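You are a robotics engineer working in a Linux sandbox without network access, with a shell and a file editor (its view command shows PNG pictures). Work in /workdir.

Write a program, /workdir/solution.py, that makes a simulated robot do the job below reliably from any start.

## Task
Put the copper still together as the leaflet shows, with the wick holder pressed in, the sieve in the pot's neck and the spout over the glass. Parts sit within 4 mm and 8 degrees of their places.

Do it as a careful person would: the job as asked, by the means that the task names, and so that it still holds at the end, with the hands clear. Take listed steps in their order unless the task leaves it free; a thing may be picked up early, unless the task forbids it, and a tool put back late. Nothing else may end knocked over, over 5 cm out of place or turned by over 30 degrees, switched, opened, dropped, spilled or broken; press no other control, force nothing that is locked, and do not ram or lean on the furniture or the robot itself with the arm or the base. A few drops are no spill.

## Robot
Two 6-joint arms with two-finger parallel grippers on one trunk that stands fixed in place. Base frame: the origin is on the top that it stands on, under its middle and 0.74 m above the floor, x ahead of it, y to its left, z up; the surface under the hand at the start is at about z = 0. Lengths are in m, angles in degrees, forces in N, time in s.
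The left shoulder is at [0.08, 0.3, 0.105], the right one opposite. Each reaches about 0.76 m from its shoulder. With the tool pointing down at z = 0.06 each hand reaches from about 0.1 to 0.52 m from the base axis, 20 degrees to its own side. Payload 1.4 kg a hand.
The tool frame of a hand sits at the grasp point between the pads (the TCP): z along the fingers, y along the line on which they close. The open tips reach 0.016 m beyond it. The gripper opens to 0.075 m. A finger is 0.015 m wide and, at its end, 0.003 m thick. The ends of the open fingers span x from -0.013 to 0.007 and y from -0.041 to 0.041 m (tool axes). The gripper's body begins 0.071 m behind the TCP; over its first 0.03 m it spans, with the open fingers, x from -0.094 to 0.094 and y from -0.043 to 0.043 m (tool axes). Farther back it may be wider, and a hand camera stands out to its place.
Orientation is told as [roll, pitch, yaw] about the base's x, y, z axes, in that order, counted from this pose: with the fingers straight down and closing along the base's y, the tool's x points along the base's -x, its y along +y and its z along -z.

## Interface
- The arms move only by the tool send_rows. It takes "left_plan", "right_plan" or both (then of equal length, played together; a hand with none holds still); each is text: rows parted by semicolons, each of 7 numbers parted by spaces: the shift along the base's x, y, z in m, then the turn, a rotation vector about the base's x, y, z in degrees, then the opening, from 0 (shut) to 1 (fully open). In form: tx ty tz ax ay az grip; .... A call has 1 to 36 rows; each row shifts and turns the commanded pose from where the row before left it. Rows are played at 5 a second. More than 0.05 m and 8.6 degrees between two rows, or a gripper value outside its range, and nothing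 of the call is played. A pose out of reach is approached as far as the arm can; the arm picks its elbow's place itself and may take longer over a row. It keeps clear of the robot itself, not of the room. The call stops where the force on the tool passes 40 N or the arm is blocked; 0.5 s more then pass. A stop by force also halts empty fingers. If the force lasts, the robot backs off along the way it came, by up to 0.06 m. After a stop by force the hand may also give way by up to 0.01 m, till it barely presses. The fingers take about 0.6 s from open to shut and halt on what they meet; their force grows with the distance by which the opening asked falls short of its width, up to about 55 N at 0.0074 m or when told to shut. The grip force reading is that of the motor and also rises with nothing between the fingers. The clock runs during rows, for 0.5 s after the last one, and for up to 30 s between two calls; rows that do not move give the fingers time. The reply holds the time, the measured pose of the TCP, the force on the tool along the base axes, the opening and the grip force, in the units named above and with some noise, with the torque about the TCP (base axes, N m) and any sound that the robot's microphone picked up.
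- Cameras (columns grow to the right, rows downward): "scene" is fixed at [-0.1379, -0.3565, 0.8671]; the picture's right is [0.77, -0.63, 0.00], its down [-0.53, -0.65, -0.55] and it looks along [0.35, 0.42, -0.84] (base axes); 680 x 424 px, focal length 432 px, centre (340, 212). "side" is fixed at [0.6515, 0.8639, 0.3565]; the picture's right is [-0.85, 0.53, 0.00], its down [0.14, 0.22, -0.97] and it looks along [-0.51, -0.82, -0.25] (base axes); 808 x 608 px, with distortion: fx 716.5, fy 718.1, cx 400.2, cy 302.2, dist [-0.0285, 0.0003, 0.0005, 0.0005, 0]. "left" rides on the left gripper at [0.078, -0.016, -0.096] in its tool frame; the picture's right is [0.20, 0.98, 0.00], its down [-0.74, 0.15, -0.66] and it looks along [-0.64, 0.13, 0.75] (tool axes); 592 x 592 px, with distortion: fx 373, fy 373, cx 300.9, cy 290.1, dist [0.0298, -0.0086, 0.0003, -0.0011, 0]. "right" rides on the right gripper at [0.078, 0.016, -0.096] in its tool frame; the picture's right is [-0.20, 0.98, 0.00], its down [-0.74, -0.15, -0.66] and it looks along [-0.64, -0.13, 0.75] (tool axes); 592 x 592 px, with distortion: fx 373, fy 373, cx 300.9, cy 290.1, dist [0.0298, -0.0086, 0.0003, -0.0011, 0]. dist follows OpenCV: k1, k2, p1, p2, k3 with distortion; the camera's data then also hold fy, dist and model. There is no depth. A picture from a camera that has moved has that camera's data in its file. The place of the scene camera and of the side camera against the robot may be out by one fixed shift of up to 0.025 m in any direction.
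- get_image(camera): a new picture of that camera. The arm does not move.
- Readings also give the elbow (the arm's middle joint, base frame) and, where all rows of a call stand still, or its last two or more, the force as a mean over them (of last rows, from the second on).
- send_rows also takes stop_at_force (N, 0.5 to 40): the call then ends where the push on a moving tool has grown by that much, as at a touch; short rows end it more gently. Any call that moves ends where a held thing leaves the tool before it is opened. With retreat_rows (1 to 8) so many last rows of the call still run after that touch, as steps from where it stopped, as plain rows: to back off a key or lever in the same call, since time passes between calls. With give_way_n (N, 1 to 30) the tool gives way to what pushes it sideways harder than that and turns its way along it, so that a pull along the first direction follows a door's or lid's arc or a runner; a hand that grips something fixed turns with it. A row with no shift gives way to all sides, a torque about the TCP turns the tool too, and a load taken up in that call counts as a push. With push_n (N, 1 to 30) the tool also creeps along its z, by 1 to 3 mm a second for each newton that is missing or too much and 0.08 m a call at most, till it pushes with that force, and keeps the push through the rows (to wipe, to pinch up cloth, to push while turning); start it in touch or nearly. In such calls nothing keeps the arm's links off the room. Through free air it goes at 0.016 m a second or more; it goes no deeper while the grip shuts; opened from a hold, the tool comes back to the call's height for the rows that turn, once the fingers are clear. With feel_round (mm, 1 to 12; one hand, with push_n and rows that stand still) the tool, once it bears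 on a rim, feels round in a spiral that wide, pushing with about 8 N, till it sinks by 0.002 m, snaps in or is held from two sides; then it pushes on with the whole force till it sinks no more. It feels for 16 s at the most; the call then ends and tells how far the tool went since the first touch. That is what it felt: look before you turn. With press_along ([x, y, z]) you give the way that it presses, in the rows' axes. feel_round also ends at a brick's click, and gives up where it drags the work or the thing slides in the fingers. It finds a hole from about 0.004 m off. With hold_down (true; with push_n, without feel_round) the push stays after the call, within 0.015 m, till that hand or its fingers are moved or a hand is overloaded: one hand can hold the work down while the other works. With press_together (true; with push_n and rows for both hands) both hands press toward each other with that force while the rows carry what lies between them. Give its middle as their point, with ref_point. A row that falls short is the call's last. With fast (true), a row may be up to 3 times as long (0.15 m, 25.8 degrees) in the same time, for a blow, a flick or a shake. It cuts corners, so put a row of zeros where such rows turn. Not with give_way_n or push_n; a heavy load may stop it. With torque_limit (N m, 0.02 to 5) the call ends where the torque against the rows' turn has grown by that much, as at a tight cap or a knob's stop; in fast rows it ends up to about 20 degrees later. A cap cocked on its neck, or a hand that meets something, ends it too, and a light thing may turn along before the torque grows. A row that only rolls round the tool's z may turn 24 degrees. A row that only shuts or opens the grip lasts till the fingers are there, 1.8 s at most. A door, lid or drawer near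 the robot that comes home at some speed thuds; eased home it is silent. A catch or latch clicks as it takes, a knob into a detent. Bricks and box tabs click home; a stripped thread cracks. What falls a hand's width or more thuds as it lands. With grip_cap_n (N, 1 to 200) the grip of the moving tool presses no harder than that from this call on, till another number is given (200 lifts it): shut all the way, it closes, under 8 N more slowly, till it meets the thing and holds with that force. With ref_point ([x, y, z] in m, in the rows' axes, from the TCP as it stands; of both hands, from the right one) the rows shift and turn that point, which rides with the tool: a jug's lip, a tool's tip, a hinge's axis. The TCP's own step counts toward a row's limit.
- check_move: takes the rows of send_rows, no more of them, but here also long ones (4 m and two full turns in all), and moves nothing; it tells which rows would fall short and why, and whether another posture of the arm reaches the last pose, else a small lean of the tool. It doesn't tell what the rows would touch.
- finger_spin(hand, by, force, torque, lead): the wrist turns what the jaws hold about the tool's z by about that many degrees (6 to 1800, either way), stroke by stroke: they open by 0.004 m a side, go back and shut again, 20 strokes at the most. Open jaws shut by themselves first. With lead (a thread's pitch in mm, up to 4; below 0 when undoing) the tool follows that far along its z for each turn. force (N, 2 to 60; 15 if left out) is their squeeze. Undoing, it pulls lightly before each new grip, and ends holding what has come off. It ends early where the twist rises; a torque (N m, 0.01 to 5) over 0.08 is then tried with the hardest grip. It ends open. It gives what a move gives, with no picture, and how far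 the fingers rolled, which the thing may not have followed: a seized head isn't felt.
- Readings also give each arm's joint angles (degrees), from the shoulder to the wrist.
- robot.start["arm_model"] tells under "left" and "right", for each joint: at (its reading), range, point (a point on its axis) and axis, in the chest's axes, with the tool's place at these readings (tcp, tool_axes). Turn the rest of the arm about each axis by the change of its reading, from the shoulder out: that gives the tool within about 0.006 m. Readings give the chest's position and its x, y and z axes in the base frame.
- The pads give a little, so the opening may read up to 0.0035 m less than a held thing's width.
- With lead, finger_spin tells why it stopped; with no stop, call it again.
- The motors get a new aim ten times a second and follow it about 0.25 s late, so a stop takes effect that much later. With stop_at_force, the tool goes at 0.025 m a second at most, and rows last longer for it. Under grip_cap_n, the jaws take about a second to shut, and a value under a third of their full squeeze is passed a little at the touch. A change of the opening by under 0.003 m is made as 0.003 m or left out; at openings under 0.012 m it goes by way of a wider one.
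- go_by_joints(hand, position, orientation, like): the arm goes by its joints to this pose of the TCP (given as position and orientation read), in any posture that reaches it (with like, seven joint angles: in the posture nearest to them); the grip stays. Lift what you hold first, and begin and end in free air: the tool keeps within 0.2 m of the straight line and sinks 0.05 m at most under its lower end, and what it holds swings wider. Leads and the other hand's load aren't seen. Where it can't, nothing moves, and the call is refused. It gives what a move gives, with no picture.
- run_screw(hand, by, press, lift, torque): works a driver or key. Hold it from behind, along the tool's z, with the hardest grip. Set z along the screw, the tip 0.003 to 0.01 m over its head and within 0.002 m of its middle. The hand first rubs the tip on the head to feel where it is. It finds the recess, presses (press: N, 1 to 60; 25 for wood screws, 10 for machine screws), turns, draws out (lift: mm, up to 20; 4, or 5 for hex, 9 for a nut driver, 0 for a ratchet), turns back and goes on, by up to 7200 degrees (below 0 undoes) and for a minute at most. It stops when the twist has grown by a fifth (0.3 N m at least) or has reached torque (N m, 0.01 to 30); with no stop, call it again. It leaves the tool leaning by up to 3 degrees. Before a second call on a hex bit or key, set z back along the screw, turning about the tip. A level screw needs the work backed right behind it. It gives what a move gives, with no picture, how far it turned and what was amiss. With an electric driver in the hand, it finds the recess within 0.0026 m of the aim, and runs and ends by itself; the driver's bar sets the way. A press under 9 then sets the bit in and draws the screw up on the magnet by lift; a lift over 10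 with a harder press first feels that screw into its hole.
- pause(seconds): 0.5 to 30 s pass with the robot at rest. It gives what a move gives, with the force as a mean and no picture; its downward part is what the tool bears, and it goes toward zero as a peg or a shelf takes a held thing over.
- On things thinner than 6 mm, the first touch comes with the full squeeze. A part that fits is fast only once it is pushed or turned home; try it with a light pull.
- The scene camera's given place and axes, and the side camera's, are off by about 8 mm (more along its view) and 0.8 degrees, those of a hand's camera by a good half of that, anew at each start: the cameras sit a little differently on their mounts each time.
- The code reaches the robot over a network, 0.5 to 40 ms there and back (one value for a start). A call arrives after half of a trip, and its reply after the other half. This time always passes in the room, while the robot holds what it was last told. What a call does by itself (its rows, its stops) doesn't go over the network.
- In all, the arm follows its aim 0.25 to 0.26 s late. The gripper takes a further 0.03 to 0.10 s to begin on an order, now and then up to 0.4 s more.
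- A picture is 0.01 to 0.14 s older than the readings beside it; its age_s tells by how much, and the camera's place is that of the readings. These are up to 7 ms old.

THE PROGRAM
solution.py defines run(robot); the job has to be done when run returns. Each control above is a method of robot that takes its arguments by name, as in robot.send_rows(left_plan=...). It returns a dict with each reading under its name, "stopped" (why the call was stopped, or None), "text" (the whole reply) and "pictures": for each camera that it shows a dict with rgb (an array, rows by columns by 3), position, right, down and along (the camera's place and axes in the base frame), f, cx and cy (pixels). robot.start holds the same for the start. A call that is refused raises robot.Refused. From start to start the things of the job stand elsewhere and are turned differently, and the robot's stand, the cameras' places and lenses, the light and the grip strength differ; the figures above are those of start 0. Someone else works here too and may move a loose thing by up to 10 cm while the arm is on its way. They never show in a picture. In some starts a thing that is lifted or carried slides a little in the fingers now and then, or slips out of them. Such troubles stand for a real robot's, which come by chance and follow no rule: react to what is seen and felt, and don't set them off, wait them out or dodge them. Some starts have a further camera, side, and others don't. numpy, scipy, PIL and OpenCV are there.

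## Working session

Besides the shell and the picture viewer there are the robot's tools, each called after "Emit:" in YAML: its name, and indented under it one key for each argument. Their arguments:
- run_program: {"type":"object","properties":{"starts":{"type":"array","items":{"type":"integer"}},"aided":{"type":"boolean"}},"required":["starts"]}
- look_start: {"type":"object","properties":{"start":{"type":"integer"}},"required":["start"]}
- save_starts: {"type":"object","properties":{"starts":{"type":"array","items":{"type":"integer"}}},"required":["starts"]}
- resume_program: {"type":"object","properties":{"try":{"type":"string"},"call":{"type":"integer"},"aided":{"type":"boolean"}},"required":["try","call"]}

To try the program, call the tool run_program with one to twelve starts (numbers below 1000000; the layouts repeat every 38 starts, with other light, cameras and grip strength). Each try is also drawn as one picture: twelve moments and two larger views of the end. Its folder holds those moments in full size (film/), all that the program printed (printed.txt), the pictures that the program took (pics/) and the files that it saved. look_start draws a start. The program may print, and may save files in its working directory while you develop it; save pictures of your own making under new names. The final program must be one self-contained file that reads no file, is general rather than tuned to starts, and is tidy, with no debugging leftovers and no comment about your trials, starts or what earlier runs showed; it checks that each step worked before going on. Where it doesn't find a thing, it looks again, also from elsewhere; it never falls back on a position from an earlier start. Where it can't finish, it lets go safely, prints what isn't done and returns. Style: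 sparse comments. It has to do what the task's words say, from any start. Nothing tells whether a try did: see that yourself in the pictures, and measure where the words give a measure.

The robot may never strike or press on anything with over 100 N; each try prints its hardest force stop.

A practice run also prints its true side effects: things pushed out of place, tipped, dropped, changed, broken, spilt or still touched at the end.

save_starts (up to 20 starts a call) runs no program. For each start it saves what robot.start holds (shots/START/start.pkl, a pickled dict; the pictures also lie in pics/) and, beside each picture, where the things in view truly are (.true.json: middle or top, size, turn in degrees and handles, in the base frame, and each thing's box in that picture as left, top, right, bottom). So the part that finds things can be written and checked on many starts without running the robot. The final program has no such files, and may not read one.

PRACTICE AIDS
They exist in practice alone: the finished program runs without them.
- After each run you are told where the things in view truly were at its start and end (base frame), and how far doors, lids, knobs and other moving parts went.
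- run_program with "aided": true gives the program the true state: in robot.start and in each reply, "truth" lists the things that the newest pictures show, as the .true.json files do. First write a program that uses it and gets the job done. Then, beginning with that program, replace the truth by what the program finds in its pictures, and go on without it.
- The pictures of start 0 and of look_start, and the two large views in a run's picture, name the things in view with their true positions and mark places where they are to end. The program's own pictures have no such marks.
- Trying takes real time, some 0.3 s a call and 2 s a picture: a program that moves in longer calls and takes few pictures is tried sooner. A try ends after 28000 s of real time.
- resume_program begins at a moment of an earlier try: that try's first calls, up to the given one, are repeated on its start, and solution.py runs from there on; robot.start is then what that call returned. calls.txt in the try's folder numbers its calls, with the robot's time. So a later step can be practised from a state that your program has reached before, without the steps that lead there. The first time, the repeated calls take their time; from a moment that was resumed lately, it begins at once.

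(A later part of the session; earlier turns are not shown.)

```bash
cd /workdir; cat src/f_*.py src/g_*.py
```

```text
from e_motion import *


# ---------------------------------------------------------------- telling the parts in a picture

def fold(x):
    h, w, c = x.shape
    return x.reshape(h // 2, 2, w // 2, 2, c).swapaxes(1, 2).reshape(h // 2, w // 2, 4 * c)


def unfold(x):
    h, w, c = x.shape
    return x.reshape(h, w, 2, 2, c // 4).swapaxes(1, 2).reshape(2 * h, 2 * w, c // 4)


def double(x):
    return x.repeat(2, 0).repeat(2, 1)


def relu(x):
    return np.maximum(x, 0)


def convolve(x, weights):
    """A 1 x 1 or 3 x 3 convolution; the last row of the weights is the bias."""
    h, w, c = x.shape
    if len(weights) == c + 1:
        return (x.reshape(-1, c) @ weights[:-1] + weights[-1]).reshape(h, w, -1)
    flat, size = np.pad(x, ((1, 2), (1, 1), (0, 0))).reshape(-1, c), h * (w + 2)
    flat = np.concatenate([flat[k:len(flat) - 2 + k] for k in range(3)], 1)
    y = sum(flat[k * (w + 2):][:size] @ weights[3 * c * k:3 * c * (k + 1)] for k in range(3))
    return y.reshape(h, w + 2, -1)[:, :w] + weights[-1]


def segment(rgb, layers):
    """A small U-Net: the chance of each label, at half the picture's size."""
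    layers = iter(layers)

    def conv(x):
        return convolve(x, next(layers))

    h, w = rgb.shape[:2]
    x = np.pad(rgb, ((0, -h % 32), (0, -w % 32), (0, 0)), 'edge').astype(np.float32) / 64 - 2
    skips = [relu(conv(fold(x)))]
    for blocks in (1, 2, 1, 1):
        x = relu(conv(fold(skips[-1])))
        for _ in range(blocks):
            x = x + relu(conv(x))
        skips.append(x)
    for skip in skips[3:0:-1]:
        x = relu(double(conv(x)) + skip)
        x = x + relu(conv(x))
    x = conv(relu(unfold(conv(x)) + conv(skips[0])))[:h // 2, :w // 2]
    x = np.exp(x - x.max(-1, keepdims=True))
    return x / x.sum(-1, keepdims=True)


@cache
def layers():
    import os, pickle
    return pickle.load(open(os.environ.get('NET', '/workdir/data/w.pkl'), 'rb'))
from f_net import *


# ---------------------------------------------------------------- fitting the models to a picture

ROWS = 448
NUMBER = {name: k for k, name in enumerate(SHAPES)}
OWNED = (OWNER[:, None] == np.arange(len(SHAPES))).astype(np.float32)
TURNS = {'board': 24, 'strip': 24, 'rack': 24, 'leaflet': 24, 'trivet': 24, 'pail': 18, 'coil': 6, 'pipe': 24}
STANDING = np.array([0.02, 0.02, 0.1 * MM, 0.002, 0.002, 0.2])
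LYING = np.array([0.02, 0.02, 2 * MM, 0.2, 0.2, 0.2])
Outline = namedtuple('Outline', 'body points along channels')
Match = namedtuple('Match', 'score worst area')


def sample(im, p, *channel):
    """Bilinear values of a picture at the points p (column, row)."""
    x, y = np.clip(p[..., 0], 0, im.shape[1] - 1.001), np.clip(p[..., 1], 0, im.shape[0] - 1.001)
    i, j = y.astype(int), x.astype(int)
    u, v = x - j, y - i
    return ((im[(i, j, *channel)] * (1 - u) + im[(i, j + 1, *channel)] * u) * (1 - v)
            + (im[(i + 1, j, *channel)] * (1 - u) + im[(i + 1, j + 1, *channel)] * u) * v)


def edgels(rgb):
    """Sub-pixel edge points: place, normal and contrast."""
    im = cv2.GaussianBlur(np.sqrt(rgb.astype(np.float32) / 255), (0, 0), 0.9)
    im = im @ np.array([[0.4, 1.3, 0.6], [0.5, -1.3, 0.6], [0.2, 0, -1.2]], np.float32)
    gx, gy = cv2.Scharr(im, -1, 1, 0, scale=1 / 32), cv2.Scharr(im, -1, 0, 1, scale=1 / 32)
    xx, yy, xy = ((a * b) @ np.ones(3, np.float32) for a, b in ((gx, gx), (gy, gy), (gx, gy)))
    size = np.sqrt((xx + yy + np.hypot(xx - yy, 2 * xy)) / 2)
    size[:4], size[-4:], size[:, :4], size[:, -4:] = 0, 0, 0, 0
    floor = max(0.005, 2.2 * float(np.median(size[::3, ::3])))
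    y, x = np.nonzero(size > floor)
    angle = np.arctan2(2 * xy[y, x], xx[y, x] - yy[y, x]) / 2
    n, p, mid = np.c_[np.cos(angle), np.sin(angle)], np.c_[x, y].astype(np.float32), size[y, x]
    step = n / abs(n).max(1, keepdims=True)
    a, b = sample(size, p - step), sample(size, p + step)
    ok = (mid > a) & (mid >= b) & (np.minimum(a, b) > 0)
    a, b, mid = np.log(a[ok]), np.log(b[ok]), np.log(mid[ok])
    return p[ok] + step[ok] * (0.5 * (a - b) / (a + b - 2 * mid - 1e-9))[:, None], n[ok], np.exp(mid) / floor


def doubled(n):
    return np.c_[n[:, 0] ** 2 - n[:, 1] ** 2, 2 * n[:, 0] * n[:, 1]]


def twists(frames):
    """Motions (shift at the origin, turn) per unit of each error, from frames at no error and at 1e-6 of each."""
    step = offset(frames[:1], frames[1:]) / 1e-6
    return np.c_[step[:, :3] + np.cross(frames[0, :3, 3], step[:, 3:]), step[:, 3:]].T


def rests(name):
    """The tilts at which a part can lie on a level top, upright first."""
    balls = SHAPES[name].balls
    if name in FIXTURES or name == 'pipe':
        return [0.0]
    side = np.concatenate([s.rz + [np.hypot(*s.at[:2]), s.at[2]] for s in SHAPES[name].solids if isinstance(s, Lathe)])
    if name == 'coil':
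        side = np.c_[np.hypot(balls[:, 0], balls[:, 1]) + balls[:, 3], balls[:, 2]]
    side = np.r_[side, side * [-1, 1]]
    hull, found = ConvexHull(side), [0.0]
    for (a, b), (nx, nz, _) in zip(side[hull.simplices], hull.equations):
        angle = np.arctan2(abs(nx), -nz)
        if norm(a - b) > 6 * MM and min(abs(angle - np.array(found))) > 12 * DEG:
            found.append(angle)
    return found


def lowest(name, T):
    balls = SHAPES[name].balls
    return (apply(T, balls[:, :3])[..., 2] - balls[:, 3]).min(-1)


class Sight:
    """A picture from a hand camera, and the means to bring the world into line with it."""

    def __init__(self, world, arm, shot):
        self.world, self.arm, self.rng = world, arm, np.random.default_rng(0)
        self.focal, self.middle = shot['f'], np.array([shot['cx'], shot['cy']])
        K = np.array([[shot['f'], 0, shot['cx']], [0, shot.get('fy', shot['f']), shot['cy']], [0, 0, 1]])
        ideal = np.array([[shot['f'], 0, shot['cx']], [0, shot['f'], shot['cy']], [0, 0, 1]])
        self.size = np.array([shot['rgb'].shape[1], ROWS])
        maps = cv2.initUndistortRectifyMap(K, np.array(shot.get('dist', [0.0] * 5)), None, ideal, self.size, cv2.CV_32F)
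        self.rgb = cv2.remap(shot['rgb'], *maps, cv2.INTER_LINEAR, borderMode=cv2.BORDER_REPLICATE)
        chance = segment(self.rgb, layers())
        self.labels = chance.argmax(-1)
        self.chance = np.dstack([chance, chance @ OWNED, 0 * chance[..., 0]])
        self.edges = edgels(self.rgb)
        self.aim()

    def aim(self):
        self.tool = self.arm.tool()
        self.camera = self.tool @ self.arm.lens()
        self.eye = self.camera[:3, 3]

    def rays(self, pixels):
        return unit(np.c_[(pixels - self.middle) / self.focal, np.ones(len(pixels))]) @ self.camera[:3, :3].T

    def project(self, points):
        v = (points - self.eye) @ self.camera[:3, :3]
        return v[:, :2] / np.maximum(v[:, 2:], 0.01) * self.focal + self.middle

    def inside(self, pixels):
        return ((pixels > 4) & (pixels < self.size - 5)).all(1)

    def frame(self, body):
        return self.world.where(body) if body in SHAPES else fingers(self.tool, self.arm.gap)[body]

    def outlines(self, bodies):
        """The visible edge points of things (by name) and fingers (0, 1), and the net's channels on either side."""
        parts = []
        for k, body in enumerate(bodies):
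            T = self.frame(body)
            eye = apply(inv(T), self.eye)
            for solid in SHAPES.get(body, FINGER).solids[:None if body in SHAPES else 2]:
                spacing = max(norm(solid.centre - eye) - 0.7 * solid.radius, 0.08) * 3 / self.focal
                points, along, out = solid.edges(eye, spacing)
                parts.append(np.c_[apply(T, points), along @ T[:3, :3].T, out @ T[:3, :3].T, np.full(len(points), k)])
        if not parts:
            return []
        parts = np.concatenate(parts)
        parts = parts[self.inside(self.project(parts[:, :3])) & (parts[:, 2] > -MM)]
        to = parts[:, :3] + 0.06 * MM * parts[:, 6:9] - self.eye
        parts = parts[(self.world.cast(self.eye, unit(to))[0] > norm(to) - 0.2 * MM)
                      & ~self.world.behind_robot(self.arm, self.eye, unit(to), norm(to))]
        pixels, normals = self.place(parts[:, :3], parts[:, 3:6])
        sides = self.world.cast(self.eye, self.rays(np.r_[pixels - 1.2 * normals, pixels + 1.2 * normals]))[1].reshape(2, -1).T
        found = []
        for k, body in enumerate(bodies):
            mine, back = parts[:, 9] == k, inv(self.frame(body))
            if body in SHAPES:
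                own, whole = OWNER[sides[mine]] == NUMBER[body], len(LABELS) + NUMBER[body]
            else:
                own, whole = sides[mine] == 1, 1
            channels = np.where(own.all(1, keepdims=True), sides[mine], np.where(own, whole, -1))
            if mine.sum() > 5:
                found.append(Outline(body, apply(back, parts[mine, :3]), parts[mine, 3:6] @ back[:3, :3].T, channels))
        return found

    def place(self, points, along):
        pixels = self.project(points)
        return pixels, unit(self.project(points + 1e-5 * along) - pixels)[:, ::-1] * [-1, 1]

    def to_labels(self, pixels, normals, channels, reach):
        """How far along each normal the net's labels change as the model's do, and how clearly."""
        steps = np.arange(-8, 9) * reach / 6
        p = (pixels[:, None] + steps[:, None] * normals[:, None] - 0.5) / 2
        f = sample(self.chance, p, channels[:, :1]) - sample(self.chance, p, channels[:, 1:])
        fall, at = np.maximum(f[:, :-1] - f[:, 1:], 0), (steps[1:] + steps[:-1]) / 2
        smooth = fall[:, :-2] + 1.5 * fall[:, 1:-1] + fall[:, 2:]
        peak = 1 + (smooth * np.exp(-(at[1:-1] / reach) ** 2)).argmax(1)
        fall *= abs(np.arange(16) - peak[:, None]) <= max(1, 16 / reach)
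        height = fall.sum(1)
        return fall @ at / (height + 1e-9), np.minimum(height, 1) ** 2

    def to_edges(self, pixels, normals, sigma):
        """The same for the edges in the picture, each of which goes to its nearest model point."""
        p, n, contrast = self.edges
        scale = 2 * (sigma + 1)
        far, to = cKDTree(np.c_[pixels, scale * doubled(normals)]).query(
            np.c_[p, scale * doubled(n)], distance_upper_bound=2.5 * sigma + 2)
        ok = np.isfinite(far)
        to = to[ok]
        miss = dot(p[ok] - pixels[to], normals[to])
        weight = np.minimum(contrast[ok] / 4, 1) * np.exp(-0.5 * (miss / sigma) ** 2 - (1 - dot(n[ok], normals[to]) ** 2) / 0.05)
        total = np.bincount(to, weight, len(pixels))
        return np.bincount(to, weight * miss, len(pixels)) / (total + 1e-9), np.minimum(total / 3, 1)

    def motions(self, bodies):
        """For each body, how it moves against the camera with each number of the world's state."""
        world, found, tools = self.world, {}, {}
        for arm in {self.arm, *filter(None, map(world.holder, bodies))}:
            errors = arm.error + 1e-6 * np.eye(25, 24, -1)
            frames, tools[arm] = arm.tool(error=errors), np.zeros((6, len(world.cov)))
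            tools[arm][:, world.slots[arm.hand]] = twists(frames)
            if arm is self.arm:
                camera = np.zeros((6, len(world.cov)))
                camera[:, world.slots[arm.hand]] = twists(frames @ arm.lens(errors))
        for body in bodies:
            arm = world.holder(body) if body in SHAPES else self.arm
            found[body] = (tools[arm] if arm else 0) - camera
            if body in SHAPES:
                frames = nudge(world.poses[body], 1e-6 * np.eye(7, 6, -1))
                found[body][:, world.slots[body]] = twists(arm.tool() @ frames if arm else frames)
        return found

    def rates(self, points, normals):
        """How far each point's image moves along its normal with each component of a motion."""
        v = (points - self.eye) @ self.camera[:3, :3]
        g = self.focal / v[:, 2:] * np.c_[normals, -dot(normals, v[:, :2]) / v[:, 2]] @ self.camera[:3, :3].T
        return np.c_[g, np.cross(points, g)]

    def doubt(self, name):
        """The standard deviation of the thing's place in the picture, in pixels."""
        rows = self.rates(np.tile(self.world.centre(name), (2, 1)), np.eye(2)) @ self.motions([name])[name]
        return np.sqrt(np.trace(rows @ self.world.cov @ rows.T))

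    def fit(self, bodies, rounds, cov, before=None):
        """Moves the world's state to suit the picture. A round is a reach for the labels and a sigma for the edges."""
        world = self.world
        before, x = before or (world.state(), np.zeros(len(cov)))
        motions, H = self.motions(bodies), 0 * cov
        for reach, sigma in rounds:
            outlines = self.outlines(bodies)
            for _ in range(3 if outlines else 0):
                frames = [self.frame(o.body) for o in outlines]
                points = np.concatenate([apply(T, o.points) for T, o in zip(frames, outlines)])
                pixels, normals = self.place(points, np.concatenate([o.along @ T[:3, :3].T for T, o in zip(frames, outlines)]))
                channels = np.concatenate([o.channels for o in outlines])
                weight, pull = np.zeros((2, len(points)))
                some = channels[:, 0] != channels[:, 1]
                miss, clear = self.to_labels(pixels[some], normals[some], channels[some], reach)
                weight[some] = clear / (1 + (3 * miss / reach) ** 2) ** 2 * min(0.1, 2.5 / reach ** 2) * LABEL_TRUST
                pull[some] = weight[some] * miss
                if sigma:
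                    miss, clear = self.to_edges(pixels, normals, sigma)
                    weight, pull = weight + 0.18 * clear / sigma ** 2, pull + 0.18 * clear / sigma ** 2 * miss
                rates, H, g, first = self.rates(points, normals), 0 * cov, 0 * x, 0
                for o in outlines:
                    rows = slice(first, first := first + len(o.points))
                    share = (0.3 if o.body in (0, 1, 'leaflet') else 1) / (1 + len(o.points) / 300)
                    H += share * motions[o.body].T @ (rates[rows].T * weight[rows] @ rates[rows]) @ motions[o.body]
                    g += share * motions[o.body].T @ (pull[rows] @ rates[rows])
                x = np.linalg.solve(np.eye(len(x)) + cov @ H, cov @ (g + H @ x))
                world.restore(before, x)
                self.aim()
        return (before, x), H

    # ------------------------------------------------------------ how well a pose suits the picture

    def probes(self, name, low, high):
        """Some of the net's pixels in a window: the chances there, their rays, their shares and the free depth."""
        pad = 0.2 * (high - low).max() + 6
        (left, top), (right, bottom) = np.clip([low - pad, high + pad], 0, self.size - 1).astype(int) // 2
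        labels = self.labels[top:bottom + 1, left:right + 1]
        strata = np.where(OWNER[labels] == NUMBER[name], labels, 0)
        cells, shares = [], []
        for stratum in np.unique(strata):
            every = np.argwhere(strata == stratum)
            cells.append(every[self.rng.permutation(len(every))[:120 if stratum else 450]] + [top, left])
            shares.append(np.full(len(cells[-1]), 4 * len(every) / len(cells[-1])))
        cells, shares = np.concatenate(cells), np.concatenate(shares)
        rays, chance = self.rays(2 * cells[:, ::-1] + 0.5), self.chance[cells[:, 0], cells[:, 1]]
        depth = self.world.cast(self.eye, rays, [name])[0]
        unknown = [len(LABELS) + NUMBER[other] for other in SHAPES if other not in self.world.poses and other != name]
        hidden = np.maximum(chance[:, [1, *unknown]].sum(1), self.world.behind_robot(self.arm, self.eye, rays, np.minimum(depth, 0.6)))
        own = chance[:, len(LABELS) + NUMBER[name]]
        return chance, rays, shares * (1 - 0.9 * hidden * (1 - own)), depth

    def match(self, name, T, probes):
        """The overlap of the thing at T with the net's labels, and the way from its middle to theirs."""
        chance, rays, shares, depth = probes
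        t, kind = SHAPES[name].cast(T, self.eye, rays)
        kinds = np.flatnonzero(OWNER == NUMBER[name])
        drawn = (kind[:, None] == kinds) & (t < depth + 2 * MM)[:, None]
        drawn, seen = np.c_[drawn, drawn.any(1)], chance[:, [*kinds, len(LABELS) + NUMBER[name]]]
        both, either = shares @ (drawn * seen), shares @ np.maximum(drawn, seen) + 1e-6
        weights = np.sqrt(either) * np.r_[np.ones(len(kinds)), len(kinds) ** 0.5]
        middles = [unit((shares * mask[:, -1]) @ rays) for mask in (drawn, seen)]
        return Match(weights @ (both / either) / weights.sum(), ((both + 25) / (either + 25)).min(), shares @ drawn[:, -1]), middles

    def extent(self, name, T):
        balls = SHAPES[name].balls[:, :3]
        pixels = self.project(apply(T, balls))
        return pixels.min(0), pixels.max(0), self.inside(pixels).mean()

    def check(self, name):
        T = self.world.where(name)
        low, high, _ = self.extent(name, T)
        if (high < 0).any() or (low > self.size).any() or (apply(T, SHAPES[name].centre) - self.eye) @ self.camera[:3, 2] < 0.02:
            return Match(0, 1, 0)
        return self.match(name, T, self.probes(name, low, high))[0]

    def blob(self, name):
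        """The pixels of the largest patch that the net takes for the thing, with the patches close to it."""
        mask = (self.chance[..., len(LABELS) + NUMBER[name]] > 0.5).astype(np.uint8)
        if mask.sum() < 14:
            return None
        patches = cv2.connectedComponents(cv2.dilate(mask, np.ones((3 + int(mask.sum() ** 0.5 / 2),) * 2, np.uint8)))[1] * mask
        pixels = 2 * np.argwhere(patches == 1 + np.bincount(patches.ravel())[1:].argmax())[:, ::-1] + 0.5
        return pixels if len(pixels) >= 14 else None

    def guesses(self, name, tilts, pixels, probes):
        """Poses at rest under the patch, best first."""
        shape, sight, found = SHAPES[name], self.rays(pixels.mean(0)[None])[0], []
        for angle in tilts:
            count = 16 if angle % np.pi > 0.01 else TURNS.get(name, 1)
            for yaw in np.arange(count) * 2 * np.pi / count / (3 if name == 'trivet' and count > 16 else 1):
                T = spin(2, yaw) @ spin(1, angle)
                T = shift(UP * (self.support(name) - lowest(name, T))) @ T
                centre = apply(T, shape.centre)

                def level(ray):
                    return self.eye + ray * min((centre[2] - self.eye[2]) / min(ray[2], -1e-3), 0.9)

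                T = shift((level(sight) - centre) * [1, 1, 0]) @ T
                for _ in range(4 if name in FIXTURES else 2):
                    match, (drawn, seen) = self.match(name, T, probes)
                    if match.area > 0:
                        T = shift((level(seen) - level(drawn)) * [1, 1, 0]) @ T
                found.append((self.match(name, T, probes)[0].score, T))
        return [T for _, T in sorted(found, key=lambda pair: -pair[0])]

    def support(self, name):
        return 10.5 * MM if name == 'pipe' else 0.0

    def polish(self, name, T, probes):
        """Fits the thing alone, from T on."""
        world, before = self.world, self.world.state()
        doubt = np.zeros(len(world.cov))
        doubt[world.slots[name]] = rest_doubt(name, T)
        world.poses[name] = T
        low, high, _ = self.extent(name, T)
        self.fit([name], [(np.clip((high - low).max() / 6, 6, 30), 0), (6, 0)], np.diag(doubt ** 2))
        T = world.poses[name]
        world.restore(before)
        return self.match(name, T, probes)[0], T

    def locate(self, name, tilts=None):
        """The best match and pose for the patch that looks like the thing, or None."""
        pixels = self.blob(name)
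        if pixels is None:
            return None
        probes, found = self.probes(name, pixels.min(0), pixels.max(0)), []
        for some in [tilts] if tilts else [RESTS[name][:1], RESTS[name][1:]]:
            starts = self.guesses(name, some, pixels, probes)[:3]
            if name == 'coil' and starts:
                starts = [T @ spin(2, turn) for T in starts[:2] for turn in np.arange(3) * 2 * np.pi / 3]
            found += [self.polish(name, T, probes) for T in starts if norm(T[:3, 3] - self.eye) < 0.8]
            if found and name in UPRIGHT and max(match.score for match, _ in found) > 0.75:
                break
        return max(found, key=lambda pair: pair[0].score, default=None)

    # ------------------------------------------------------------ taking the picture in

    def in_view(self, name):
        T, shape = self.world.where(name), SHAPES[name]
        v = apply(inv(self.camera) @ T, shape.centre)
        return norm(v) - shape.radius < 0.65 and v[2] > 0.8 * abs(v[:2]).max() - 1.5 * shape.radius

    def rough(self, names, before):
        """Brings the middles of the things onto those of their patches."""
        world, (state, x) = self.world, before
        doubts = {name: self.doubt(name) for name in names}
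        names = [name for name in names if doubts[name] > 3 and name != 'leaflet']
        for _ in range(2 if names else 0):
            motions, H, g = self.motions(names), 0 * world.cov, 0 * x
            for name in names:
                T, gate = world.where(name), min(3 * doubts[name], 70)
                low, high, shown = self.extent(name, T)
                if shown < 0.5:
                    continue
                probes = self.probes(name, low - gate, high + gate)
                match, middles = self.match(name, T, probes)
                drawn, seen = self.project(self.eye + np.array(middles))
                area = probes[2] @ probes[0][:, len(LABELS) + NUMBER[name]]
                if match.area > 60 and 0.45 < area / match.area < 2.2 and norm(seen - drawn) < gate + 8:
                    rows = self.rates(np.tile(world.centre(name), (2, 1)), np.eye(2)) @ motions[name]
                    weight = 1 / (2 + np.sqrt(area) * (0.05 + 0.3 * abs(np.log(area / match.area)))) ** 2
                    H, g = H + weight * rows.T @ rows, g + weight * (seen - drawn) @ rows
            x = np.linalg.solve(np.eye(len(x)) + world.cov @ H, world.cov @ (g + H @ x))
            world.restore(state, x)
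            self.aim()
        return (state, x), max([doubts[name] for name in names], default=0)

    def better(self, name, old):
        """A pose that suits the picture clearly better than the known one, or None."""
        world, pixels = self.world, self.blob(name)
        if pixels is None or (old.score > 0.2 and len(pixels) < 70):
            return None
        if name in PARTS and not self.inside(np.r_[pixels - 1, pixels + 1]).all() and old.score > 0.2:
            return None
        match, T = self.locate(name) or (Match(0, 0, 0), None)
        if match.score < max(0.6, old.score + 0.06) or self.extent(name, T)[2] < (0.45 if name in FIXTURES else 0.7):
            return None
        if name in world.poses and old.area < 0.5 * match.area and proof(match) < world.proof[name]:
            if proof(match) < 0.5 or norm(apply(T, SHAPES[name].centre) - world.centre(name)) > 0.14:
                return None
        return T

    def absorb(self, search=SHAPES):
        """Updates the world from the picture, seeking these things anew if need be. Returns how each thing matches."""
        world = self.world
        world.loosen(self.arm.hand, ARM_DOUBT * np.repeat([0.01, 0.25], [18, 6]))
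        names = [name for name in world.poses if self.in_view(name)]
        hand = [] if self.arm.load else [0, 1]
        before, doubt = self.rough(names, (world.state(), np.zeros(len(world.cov))))
        before, _ = self.fit(names + hand, [(16, 0), (7, 0)] if doubt > 5 else [(7, 0)], world.cov, before)
        matches = {name: self.check(name) for name in names}
        for name in search:
            old = matches.get(name, Match(0, 0, 0))
            T = None if world.holder(name) or (old.score > 0.7 and old.worst > 0.35) else self.better(name, old)
            if T is not None:
                world.put(name, T, rest_doubt(name, T))
                before[0][1][name], before[1][world.slots[name]] = T, 0
                matches[name] = self.check(name)
        names = [name for name, match in matches.items() if match.score > 0.45]
        _, H = self.fit(names + hand, [(6, 2), (4, 1.2)], world.cov, before)
        cov = np.linalg.solve(np.eye(len(H)) + world.cov @ H, world.cov)
        world.cov = (cov + cov.T) / 2
        for name in names:
            matches[name] = self.check(name)
            world.proof[name] = max(world.proof[name], proof(matches[name]))
            world.loosen(name, [0.08 * MM, 0.08 * MM, 0, 0, 0, 0.001])
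        return matches


def proof(match):
    return match.score * min(1, np.sqrt(match.area / 600))


def rest_doubt(name, T):
    if name == 'pipe':
        return np.array([0.02, 0.02, 0.5 * MM, 0.015, 0.015, 0.2])
    return STANDING if abs(T[2, 2]) > 0.999 else LYING


RESTS = {name: rests(name) for name in SHAPES}
UPRIGHT = set(SHAPES) - {'wick', 'coil', 'thermometer'}
LABEL_TRUST = 1.0
```

```bash
cd /workdir; cat src/h_*.py src/i_*.py; cat build.py
```

```text
from g_sight import *


# ---------------------------------------------------------------- where the parts belong

# What each part sits on, where on it, and how far it is let down into it (mm).
SEATS = {
    'burner': ('board', (0, 0, 19.6), 6.9),
    'wick': ('burner', (0, 0, 19.6), 10.4),
    'trivet': ('board', (0, 0, 19.6), 12),
    'pot': ('trivet', (0, 0, 60.2), 7.7),
    'sieve': ('pot', (0, 0, 71), 18.7),
    'column': ('pot', (0, 0, 78.1), 11.6),
    'dome': ('column', (0, 0, 44.7), 11.8),
    'glass': ('board', (196, 0, 19.6), 4.9),
    'pail': ('board', (130, 0, 70), 13.6),
    'coil': ('pail', (0, 0, 2.5), 30.5),
    'pipe': ('dome', (0, 0, -19.2), 12),
    'thermometer': ('pipe', (0, 0, 113.7), 19),
}
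FOLDS = {'trivet': 3, 'pail': 1, 'pipe': 1}


def heading(T):
    return np.arctan2(T[1, 0] - T[0, 1], T[0, 0] + T[1, 1])


def seat(world, name):
    base, at, _ = SEATS[name]
    p = apply(world.where(base), np.array(at) * MM)
    if name != 'pipe':
        return shift(p) @ spin(2, heading(world.where('board')))
    neck, cup = apply(world.where('dome'), [0, 0, 74 * MM]), apply(world.where('coil'), [0, 0, 122 * MM])
    way = unit((cup - neck) * [1, 1, 0])
    spare = (cup - neck) @ way - 130 * MM
    return shift(np.r_[neck[:2], p[2]] + 0.3 * spare * way) @ spin(2, np.arctan2(way[1], way[0]))


def headroom(name):
    """How far above its seat the part is clear of everything."""
    return (87.2 if name == 'coil' else SEATS[name][2]) * MM


def turned_like(name, T, model):
    """T turned about its axis to the model's heading, as far as the part's symmetry allows."""
    angle = heading(inv(T) @ model)
    pitch = 2 * np.pi / FOLDS[name] if name in FOLDS else 1e-6
    return T @ spin(2, pitch * np.round(angle / pitch))


def unrolled(name, T):
    if name in FOLDS:
        return T
    return pose((spin(2, np.arctan2(T[1, 2], T[0, 2])) @ spin(1, tilt(T)))[:3, :3], T[:3, 3])


# ---------------------------------------------------------------- grips

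Zone = namedtuple('Zone', 'width spots cost frame wall turns', defaults=(0, np.eye(4), 0, (0,)))
Grips = namedtuple('Grips', 'frames widths depths costs grace')
PLAY, BACK, LIFT = 16 * MM, 45 * MM, 25 * MM


def on_arc(index):
    path = SHAPES['pipe'].solids[2].path
    way = path[index + 1] - path[index - 1]
    return shift(path[index]) @ spin(1, np.arctan2(way[0], way[2]))


# The jaws close across the z axis of a zone's frame, or across a wall round it.
# A spot is a height along that axis and how far beyond the TCP it is held (mm).
ZONES = {
    'burner': [Zone(47.8, [(14, 8), (15, 11), (17, 11), (10, 3)])],
    'wick': [Zone(22, [(16, 11), (19, 11), (18, 8)]), Zone(28, [(0, 12)], 2, shift([0, 0, 0.014]) @ spin(0, np.pi / 2))],
    'trivet': [Zone(10.2, [(63, 3)], wall=42.8, turns=range(0, 120, 15)),
               Zone(7.2, [(35, 6)], 3, shift([0, 0.043, 0]), turns=range(0, 360, 30)),
               *(Zone(9.8, [(0, 4)], 3, spin(2, a * DEG) @ shift([0.0428, 0, 0.063]) @ spin(0, np.pi / 2), turns=(0, 180))
                 for a in (0, 30, 60))],
    'pot': [Zone(48, [(81, 0), (83, 6), (80, 10)])],
    'sieve': [Zone(12.2, [(29, 4), (30, 9), (32, 11)]), Zone(39.6, [(1.2, 10)], 3)],
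    'column': [Zone(47.8, [(42, 0), (44, 7), (30, 0)])],
    'dome': [Zone(19, [(67, 4), (68, 9)]), Zone(58.8, [(29, 2)], 2)],
    'glass': [Zone(39.8, [(27, 0), (29, 6), (20, 3)])],
    'pail': [Zone(3.9, [(83, 7)], wall=35.5, turns=range(0, 360, 15))],
    'coil': [Zone(18, [(102.5, 8), (105, 10), (108, 4)]), Zone(50.6, [(62, -3)], 2)],
    'pipe': [*(Zone(9.6, [(0, 2)], cost, on_arc(k), turns=range(0, 360, 30)) for k, cost in ((12, 0.5), (17, 0), (22, 0.2))),
             Zone(12.2, [(122, 4)], 1.5, turns=range(0, 360, 30))],
    'thermometer': [Zone(29.8, [(24.7, 3), (24.7, 8), (23, 11.5)])],
}
PAD = np.array([(x, 0, z) for z in np.arange(15.5, -35, -4)
                for x in np.linspace(0.71 * z - 16, 6.5, int(7 - z / 5))]) * MM


def opening(width):
    return min(width + PLAY, FULL)


@cache
def grips(name):
    """The tool's poses in the part's frame at which the hand fits round it."""
    shape, arm, found = SHAPES[name], Arm('left'), []
    rolls = spin(2, np.arange(6) * np.pi / 3 if name == 'coil' else np.zeros(1))

    def distance(frames, points):
        points = apply(frames, points)
        return np.min([shape.distance(apply(T, points.reshape(-1, 3))) for T in rolls], 0).reshape(points.shape[:2])

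    for zone in ZONES[name]:
        leans = np.arange(-180, 180, 15 if name == 'pipe' or (name in FOLDS and zone.cost) else 7.5)
        height, depth, side, turn, lean = np.array([(*spot, side, turn, lean) for spot in zone.spots for turn in zone.turns
                                                    for side in {zone.wall, -zone.wall} for lean in leans]).T
        frames = (zone.frame @ spin(2, turn * DEG) @ shift(np.c_[0 * side, side, height] * MM) @ spin(1, lean * DEG)
                  @ pose(DOWN) @ shift(np.c_[4 * (side != 0), 0 * side, -depth] * MM))
        width, balls = zone.width * MM, arm.hand_balls(opening(zone.width * MM) + (6 * MM if zone.wall else 0))
        pads = PAD + [0, width / 2 + (3.5 if zone.wall else 0.8) * MM, 0]
        ok = np.ones(len(frames), bool)
        for back in (0, 0.012, 0.025):
            spare = distance(frames[ok] @ shift(-back * UP), balls[:, :3]) - balls[:, 3]
            ok[ok] = (spare > np.where(balls[:, 3] < 11 * MM, 4 * MM, 8 * MM)).all(1)
        ok[ok] = distance(frames[ok], np.r_[pads, pads * [1, -1, 1]]).min(1) > 0
        v = apply(inv(frames @ arm.lens()), [[0, 0, 0]])[:, 0]
        unseen = np.clip(abs(v[:, 1] / np.maximum(v[:, 2], MM) + 0.2) - 0.4, 0, 0.6)
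        cost = zone.cost + 0.5 * (depth / 11) ** 2 + unseen + (lean / (30 if zone.wall else 150)) ** 2
        found.append([frames[ok], np.full(ok.sum(), width), depth[ok] * MM, cost[ok], np.zeros(ok.sum())])
    return Grips(*map(np.concatenate, zip(*found)))


# ---------------------------------------------------------------- plans

Move = namedtuple('Move', 'arm width depth take leave lay_by')


def stations(arm, tools, lift):
    """The postures at the part, drawn back from it, and raised."""
    return arm.solve(np.array([tools, tools @ shift(-BACK * UP), shift(lift * UP) @ tools]))


class Place:
    """A pose of a part, and what it costs each arm to hold it there with each grip and turn."""

    def __init__(self, world, name, T, lift, choice):
        self.world, self.name, self.lift, self.choice = world, name, lift, choice
        count = FOLDS.get(name, 24)
        self.turned = T @ spin(2, np.arange(count) * 2 * np.pi / count)
        self.cost, self.checked = np.full((2, len(choice.frames), count), np.inf, np.float32), [False, False]
        rows, balls = np.einsum('tj,gjk->gtk', self.turned[:, 2], choice.frames), np.r_[LINK_BALLS[3], CAMERA_BALLS]
        grip, turn = np.nonzero((rows[..., :3] @ balls[:, :3].T + rows[..., 3:] - balls[:, 3]).min(-1) > 0)
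        tools = self.turned[turn] @ choice.frames[grip]
        for k, arm in enumerate(world.arms.values()):
            reach = norm(tools[:, :2, 3] - foot(arm.hand)[:2])
            near = reach < 0.76
            spare = room(stations(arm, tools[near], lift)).min(0)
            cost = 2 * np.maximum(1 - spare / (15 * DEG), 0) ** 2 + (reach[near] / 0.5) ** 2
            self.cost[k, grip[near], turn[near]] = np.where(spare > (3 - 2 * choice.grace[grip[near]]) * DEG, cost, np.inf)
        self.best = self.cost.min(2)

    def check(self, k):
        """Adds the cost of coming close to other things."""
        arm = list(self.world.arms.values())[k]
        for width in np.unique(self.choice.widths):
            grip, turn = np.nonzero(np.isfinite(self.cost[k]) & (self.choice.widths == width)[:, None])
            at, back, raised = stations(arm, self.turned[turn] @ self.choice.frames[grip], self.lift)
            spare, least = np.full(len(at), FAR), (4 - 8 * self.choice.grace[grip]) * MM
            for q in (at, back, (at + back) / 2, raised):
                for some in np.array_split(np.flatnonzero(spare > least), len(at) // 300 + 1):
                    if len(some):
                        spare[some] = np.minimum(spare[some], self.world.clearance(
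                            arm, q[some], opening(width), [self.name], alone=True, tips=2.5))
            self.cost[k, grip, turn] += np.where(spare > least, 3 * np.maximum(1 - spare / 0.022, 0) ** 2, np.inf)
        self.best, self.checked[k] = self.cost.min(2), True

    def tool(self, k, grip):
        return self.turned[self.cost[k, grip].argmin()] @ self.choice.frames[grip]


def lay_bys(world, name):
    """Poses on free parts of the table in which the part can be put down."""
    cells = np.mgrid[0.14:0.56:0.03, -0.6:0.61:0.03].reshape(2, -1).T
    ring = 0.03 * np.c_[np.cos(np.arange(8) * np.pi / 4), np.sin(np.arange(8) * np.pi / 4), np.zeros(8)]
    points = np.c_[cells, np.full(len(cells), 0.012)][:, None] + np.r_[0 * ring[:1], ring, 2 * ring]
    free = world.gaps(points, 0, [name], table=False)
    free = np.where(free[:, 0] < FAR, free[:, 0], np.minimum(free[:, 1:9].min(1) + 0.03, free[:, 9:].min(1) + 0.06))
    reach = np.sort([norm(cells - foot(hand)[:2]) for hand in SIDE], 0)
    worth = 10 * free - 4 * abs(reach[0] - 0.35) - 3 * np.maximum(reach[1] - 0.45, 0)
    worth[(free < SHAPES[name].radius + 0.012) | (reach[0] < 0.17)] = -np.inf
    found = []
    for _ in range(12):
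        if worth.max() == -np.inf:
            break
        cell = cells[worth.argmax()]
        worth[norm(cells - cell) < 0.085] = -np.inf
        for R in LAYS[name]:
            for yaw in np.arange(0, 360, 30 if name in FOLDS or abs(R[2, 2]) < 0.999 else 360):
                T = spin(2, yaw * DEG) @ R
                found.append(shift([*cell - apply(T, SHAPES[name].centre)[:2], -lowest(name, T)]) @ T)
    return found


def cheapest(places, in_hand, price):
    """The cheapest moves to places[0], each as (from, arm, grip, to), and their cost."""
    costs, legs, source, best = np.array([place.best for place in places]), [], None, ([], np.inf)
    for _ in range(4):
        down = (in_hand + costs).reshape(len(places), -1)
        legs.append((down.argmin(1), source))
        if down[0].min() < best[1]:
            moves, to = [], 0
            for how, origin in legs[::-1]:
                k, grip = divmod(how[to], costs.shape[2])
                moves.insert(0, (None if origin is None else origin[k, grip], k, grip, to))
                to = moves[0][0]
            best = moves, down[0].min()
        up = down.min(1)[:, None, None] + costs + price
        up[0] = np.inf
        source, in_hand = up.argmin(0), up.min(0)
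    return best


def plan(world, name, shunned=()):
    """The first move on the part's way to its seat, by way of the table if need be."""
    arms, holder, choice = list(world.arms.values()), world.holder(name), grips(name)
    price = choice.costs + 4
    for tried in shunned:
        price = price + 4 * (norm(offset(choice.frames, tried)[:, 3:]) < 20 * DEG)
    if holder:
        choice = Grips(*(np.r_[a, [b]] for a, b in zip(choice, (inv(world.poses[name]), holder.gap, 0, 0, 1))))
        price, start = np.r_[price, np.inf], None
    else:
        start = Place(world, name, unrolled(name, world.where(name)), LIFT, choice)
    places = [Place(world, name, seat(world, name), headroom(name) + 0.015, choice)]
    for enough in (14, np.inf):
        while True:
            in_hand = np.full(places[0].best.shape, np.inf) if holder else start.best + price
            if holder:
                in_hand[arms.index(holder), -1] = 6
            moves, cost = cheapest(places, in_hand, price)
            open_points = [(place, k) for i, k, _, j in moves for place in (start if i is None else places[i], places[j])
                           if place and not place.checked[k]]
            if not open_points:
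                break
            open_points[0][0].check(open_points[0][1])
        if cost < enough:
            _, k, grip, to = moves[0]
            return Move(arms[k], choice.widths[grip], choice.depths[grip], start and start.tool(k, grip),
                        places[to].tool(k, grip), to > 0), cost, len(moves)
        if len(places) == 1:
            places += [Place(world, name, T, LIFT, choice) for T in lay_bys(world, name)]
    raise Trouble(f'no way to bring the {name} to its place')


LAYS = {name: [spin(1, angle * DEG) for angle in {'wick': (90,), 'coil': (90,), 'thermometer': (90,)}.get(name, (0,))]
        for name in PARTS}
LAYS['pipe'] = [spin(0, np.pi / 2), spin(0, -np.pi / 2)]
from h_plan import *


# ---------------------------------------------------------------- the job

PARKS = DEG * np.array([[turn, -20, 75, 65, 0, 0] for turn in (-70, -35, 0, 35, 70)])
IN_HAND = np.r_[[1.5 * MM] * 3, [2 * DEG] * 3]
LET_GO = np.r_[[1.5 * MM] * 2, 3 * MM, [2.5 * DEG] * 3]
FEET = {'trivet': LEGS, 'pail': [(0, 0, 0), (25, 0, 0)], 'pipe': [(0, 0, 81), (130, 0, 0)]}
PROBES = MM * np.array([(0, 0, 0), (0, 0, 0), (0, 0, 0), (1.3, 0, 0), (-0.7, 1.1, 0), (-0.7, -1.1, 0), (0, 0, 0)])


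def feet(name):
    return np.array(FEET.get(name, [(0, 0, 0)])) * MM


def table_cells():
    cells = np.mgrid[-0.14:0.67:0.04, -0.78:0.79:0.04].reshape(2, -1).T
    cells = cells[np.min([norm(cells - foot(hand)[:2]) for hand in SIDE], 0) < 0.62]
    return np.c_[cells, np.full(len(cells), 0.02)]


class Job(Driver):
    def __init__(self, robot):
        super().__init__(robot, World())
        self.done, self.shunned, self.unloaded = [], {name: [] for name in PARTS}, {}

    # ------------------------------------------------------------ looking

    def look(self, arm):
        """Takes a picture in, and forgets the things that are not where they were."""
        world = self.world
        shot = self.robot.get_image(camera=arm.hand)['pictures'][arm.hand]
        sure = [name for name in FIXTURES if world.proof.get(name, 0) > 0.75]
        matches = Sight(world, arm, shot).absorb([name for name in SHAPES if name not in self.done + sure])
        for name, match in matches.items():
            if match.area > 150 and match.score < 0.15 and name not in sure and not world.holder(name):
                world.forget(name)
                self.done = [other for other in self.done if other != name]
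        return matches

    def view(self, points, weights, span, arms=None):
        """Looks at the points with the free arm that can do it best. Returns that arm, or None."""
        world = self.world
        arms = arms or [arm for arm in world.arms.values() if not arm.load]
        options = [(*choose_view(world, arm, points, weights, span, self.rng), arm) for arm in arms]
        worth, q, arm = max(options, key=lambda option: option[0])
        try:
            if worth > 0:
                self.go(arm, q, FULL)
                self.look(arm)
                return arm
        except Trouble as trouble:
            print(trouble)
        return None

    def inspect(self, name, span=0.2):
        points = apply(self.world.where(name), SHAPES[name].balls[::7, :3])
        for stretch in (1, 1.3, 1.8):
            if self.view(points, np.ones(len(points)), stretch * max(span, 1.8 * SHAPES[name].radius)):
                return

    def find(self, names):
        """Looks over the table, first where they were last seen, till these things are known."""
        world, cells = self.world, table_cells()
        for span in (0.36, 0.28, 0.22):
            unseen = np.ones(len(cells))
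            for _ in range(22):
                for name in names:
                    for _ in range(2):
                        if world.proof.get(name, 1) < 0.55 and world.cruise() < 0.12:
                            self.inspect(name)
                missing = [name for name in names if name not in world.poses]
                if not missing:
                    return
                likely = sum(0.02 + np.exp(-(norm(cells - world.last_seen[name]) / 0.17) ** 2) if name in world.last_seen
                             else np.ones(len(cells)) for name in missing)
                open_table = world.gaps(cells, 0, table=False) > -5 * MM
                arm = self.view(cells, unseen * likely * open_table + 1e-9, span)
                if arm:
                    camera = arm.tool() @ arm.lens()
                    unseen *= 1 - 0.9 * quality(camera, cells, span) * unhidden(world, arm, camera[:3, 3], cells)
        raise Trouble(f'cannot find the {" and the ".join(missing)}')

    def watch(self, arm, doubt=0.25 * IN_HAND):
        """Looks at how the load lies in the hand."""
        name = arm.load
        for scale in (1, 8):
            self.world.loosen(name, np.minimum(scale * doubt, 4 * IN_HAND))
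            match = self.look(arm).get(name)
            if match and match.score > 0.7:
                return
        if not match or match.score < 0.4:
            self.world.forget(name)
            self.friction[arm.hand].reload(self.unloaded[arm.hand])
            raise Trouble(f'the {name} is not in the hand')

    # ------------------------------------------------------------ single moves

    def make_way(self, arm, postures):
        """Parks the other arm clear of these postures."""
        other = self.world.other(arm)
        points, radii = arm.balls(postures, FULL)
        spots, sizes = other.balls(PARKS, FULL)
        worth = np.minimum([separation(points, radii, spot, sizes).min() for spot in spots], 0.12)
        worth += self.world.clearance(other, PARKS, FULL, alone=True) - 0.03 * travel(PARKS, other.q)
        if travel(PARKS[worth.argmax()], other.q) > 0.02:
            self.go(other, PARKS[worth.argmax()])

    def withdraw(self, arm, gap):
        self.grip(arm, gap)
        self.reach(arm, arm.tool() @ shift(-BACK * UP), 0.25)

    def pick(self, name, move):
        """Takes the part up, unless it turns out to lie elsewhere."""
        world, arm, planned = self.world, move.arm, self.world.where(name)
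        grip = inv(planned) @ move.take

        def target(back):
            if name not in world.poses:
                raise Trouble(f'the {name} has gone')
            T = world.where(name)
            T = T @ spin(2, heading(inv(T) @ planned)) if name not in FOLDS else T
            if norm(offset(move.take, T @ grip) / [1, 1, 1, 40, 40, 40]) > 6 * MM:
                raise Trouble(f'the {name} lies elsewhere')
            return T @ grip @ shift(-back * UP)

        q = arm.solve(move.take @ shift(-np.array([0.12, 0.095, 0.07, BACK])[:, None] * UP))
        self.make_way(arm, q)
        for outlook in q[:3][(room(q[:3]) > 2 * DEG) & (world.clearance(arm, q[:3], FULL) > 0.015)][:1]:
            self.go(arm, outlook, FULL)
            self.look(arm)
        self.go(arm, arm.solve(target(BACK)), opening(move.width))
        self.look(arm)
        self.settle(arm, target(BACK - 5 * MM), np.zeros((1, 3)), 1.5 * MM)
        try:
            self.reach(arm, target(6 * MM), 0.2)
            self.look(arm)
            self.settle(arm, target(0), [move.depth * UP], 0.9 * MM)
            self.grip(arm, 0, grip_cap_n=30 if name == 'glass' else 200)
            if abs(arm.gap + MM - move.width) > (8 if name == 'wick' else 5) * MM:
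                self.shunned[name].append(inv(unrolled(name, planned)) @ move.take)
                raise Trouble(f'the fingers missed the {name}')
        except Trouble:
            self.withdraw(arm, opening(move.width))
            raise
        world.put(name, inv(arm.tool()) @ world.where(name), IN_HAND)
        arm.load, self.unloaded[arm.hand] = name, self.friction[arm.hand].terms[:, 0].copy()
        self.friction[arm.hand].reload()
        self.reach(arm, shift(LIFT * UP) @ arm.tool(), 0.15)
        self.watch(arm)

    def release(self, arm, width):
        world, name = self.world, arm.load
        T, arm.load = world.where(name), None
        world.put(name, T, LET_GO)
        world.proof[name] = 0.6
        self.friction[arm.hand].reload(self.unloaded[arm.hand])
        self.withdraw(arm, opening(width))
        return self.look(arm).get(name)

    def lay(self, name, move):
        """Puts the part down on the table."""
        world, arm = self.world, move.arm

        def target(height):
            return shift((height - lowest(name, move.leave @ world.poses[name])) * UP) @ move.leave

        self.make_way(arm, arm.solve(target(LIFT)[None]))
        self.go(arm, arm.solve(target(LIFT)))
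        self.watch(arm)
        self.reach(arm, target(4 * MM), 0.2)
        self.reach(arm, target(-MM), 0.06, free=False)
        self.release(arm, move.width)

    def insert(self, name, move):
        """Lets the part down into its seat."""
        world, arm, depth = self.world, move.arm, SEATS[name][2] * MM

        def target(height, aside=np.zeros(3)):
            T = turned_like(name, seat(world, name), move.leave @ world.poses[name])
            return shift(height * UP + aside) @ T @ inv(world.poses[name])

        def hover(height, aside=np.zeros(3)):
            self.settle(arm, target(height, aside), apply(world.poses[name], feet(name)), 0.65 * MM)

        def height():
            return (apply(world.where(name), feet(name)) - apply(seat(world, name), feet(name)))[:, 2].max()

        self.make_way(arm, arm.solve(target(headroom(name))[None]))
        self.go(arm, arm.solve(target(headroom(name) + 0.015)))
        self.watch(arm)
        if headroom(name) > depth:
            hover(headroom(name) + 4 * MM)
            self.watch(arm)
        for aside in PROBES:
            self.reach(arm, target(depth + 4 * MM), 0.15)
            self.watch(arm)
            hover(depth + 1.5 * MM, aside)
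            self.reach(arm, target(max(depth - 7 * MM, -2 * MM), aside), 0.04, free=False)
            world.loosen(arm.hand, ARM_DOUBT[18:])
            self.watch(arm, 0.5 * IN_HAND)
            if height() < max(depth - 4 * MM, 1.5 * MM):
                break
        else:
            self.reach(arm, target(headroom(name) + 0.015), 0.15)
            raise Trouble(f'the {name} does not go in')
        for lower in (2 * MM, 6 * MM):
            if height() > MM:
                self.reach(arm, shift(-(height() + lower) * UP) @ arm.tool(), 0.08, free=False)
        self.release(arm, move.width)

    def seated(self, name):
        world = self.world
        if name not in world.poses or world.holder(name):
            return False
        T = turned_like(name, seat(world, name), world.where(name))
        step = offset(T, world.where(name))
        miss = apply(world.where(name), feet(name)) - apply(T, feet(name))
        return norm(miss).max() < 2.5 * MM and norm(step[3:]) < 5 * DEG

    def advance(self, name):
        """Takes one step with the part."""
        world = self.world
        self.find([name, *FIXTURES])
        if self.seated(name):
            T = turned_like(name, seat(world, name), world.where(name))
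            world.assume(name, T, [MM, MM, 0.5 * MM, 0.03, 0.03, 1] if name == 'coil' else [MM, MM, 0.3 * MM, 0.005, 0.005, 1])
            self.done.append(name)
            return
        move = plan(world, name, self.shunned[name])[0]
        if not world.holder(name):
            self.pick(name, move)
        elif move.lay_by:
            self.lay(name, move)
        else:
            self.insert(name, move)

    def assemble(self):
        for arm in self.world.arms.values():
            self.glide(arm, [DEG * np.array([0, 15, 70, 70, 0, 0]), REST])
        self.find(list(SHAPES))
        steps = dict.fromkeys(PARTS, 0)
        while todo := [name for name in PARTS if name not in self.done]:
            name = todo[0]
            steps[name] += 1
            if steps[name] > 14:
                raise Trouble(f'gave up on the {name}')
            try:
                self.advance(name)
            except Trouble as trouble:
                print(trouble)


def run(robot):
    job = Job(robot)
    try:
        job.assemble()
    except Trouble as trouble:
        print(trouble)
    print('not done:', [name for name in PARTS if name not in job.done])
"""Concatenates src/*.py into one file."""
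import glob,re,sys,os
def source(upto=None):
    out=[]
    for f in sorted(glob.glob('/workdir/src/[a-z]_*.py')):
        if upto and os.path.basename(f)[0]>upto: break
        out.append(re.sub(r'^from [a-z]_\w+ import \*\n+','',open(f).read()).rstrip('\n'))
    return '\n\n\n'.join(out)+'\n'
if __name__=='__main__':
    open(sys.argv[1] if len(sys.argv)>1 else '/workdir/dev/still.py','w').write(source())
```

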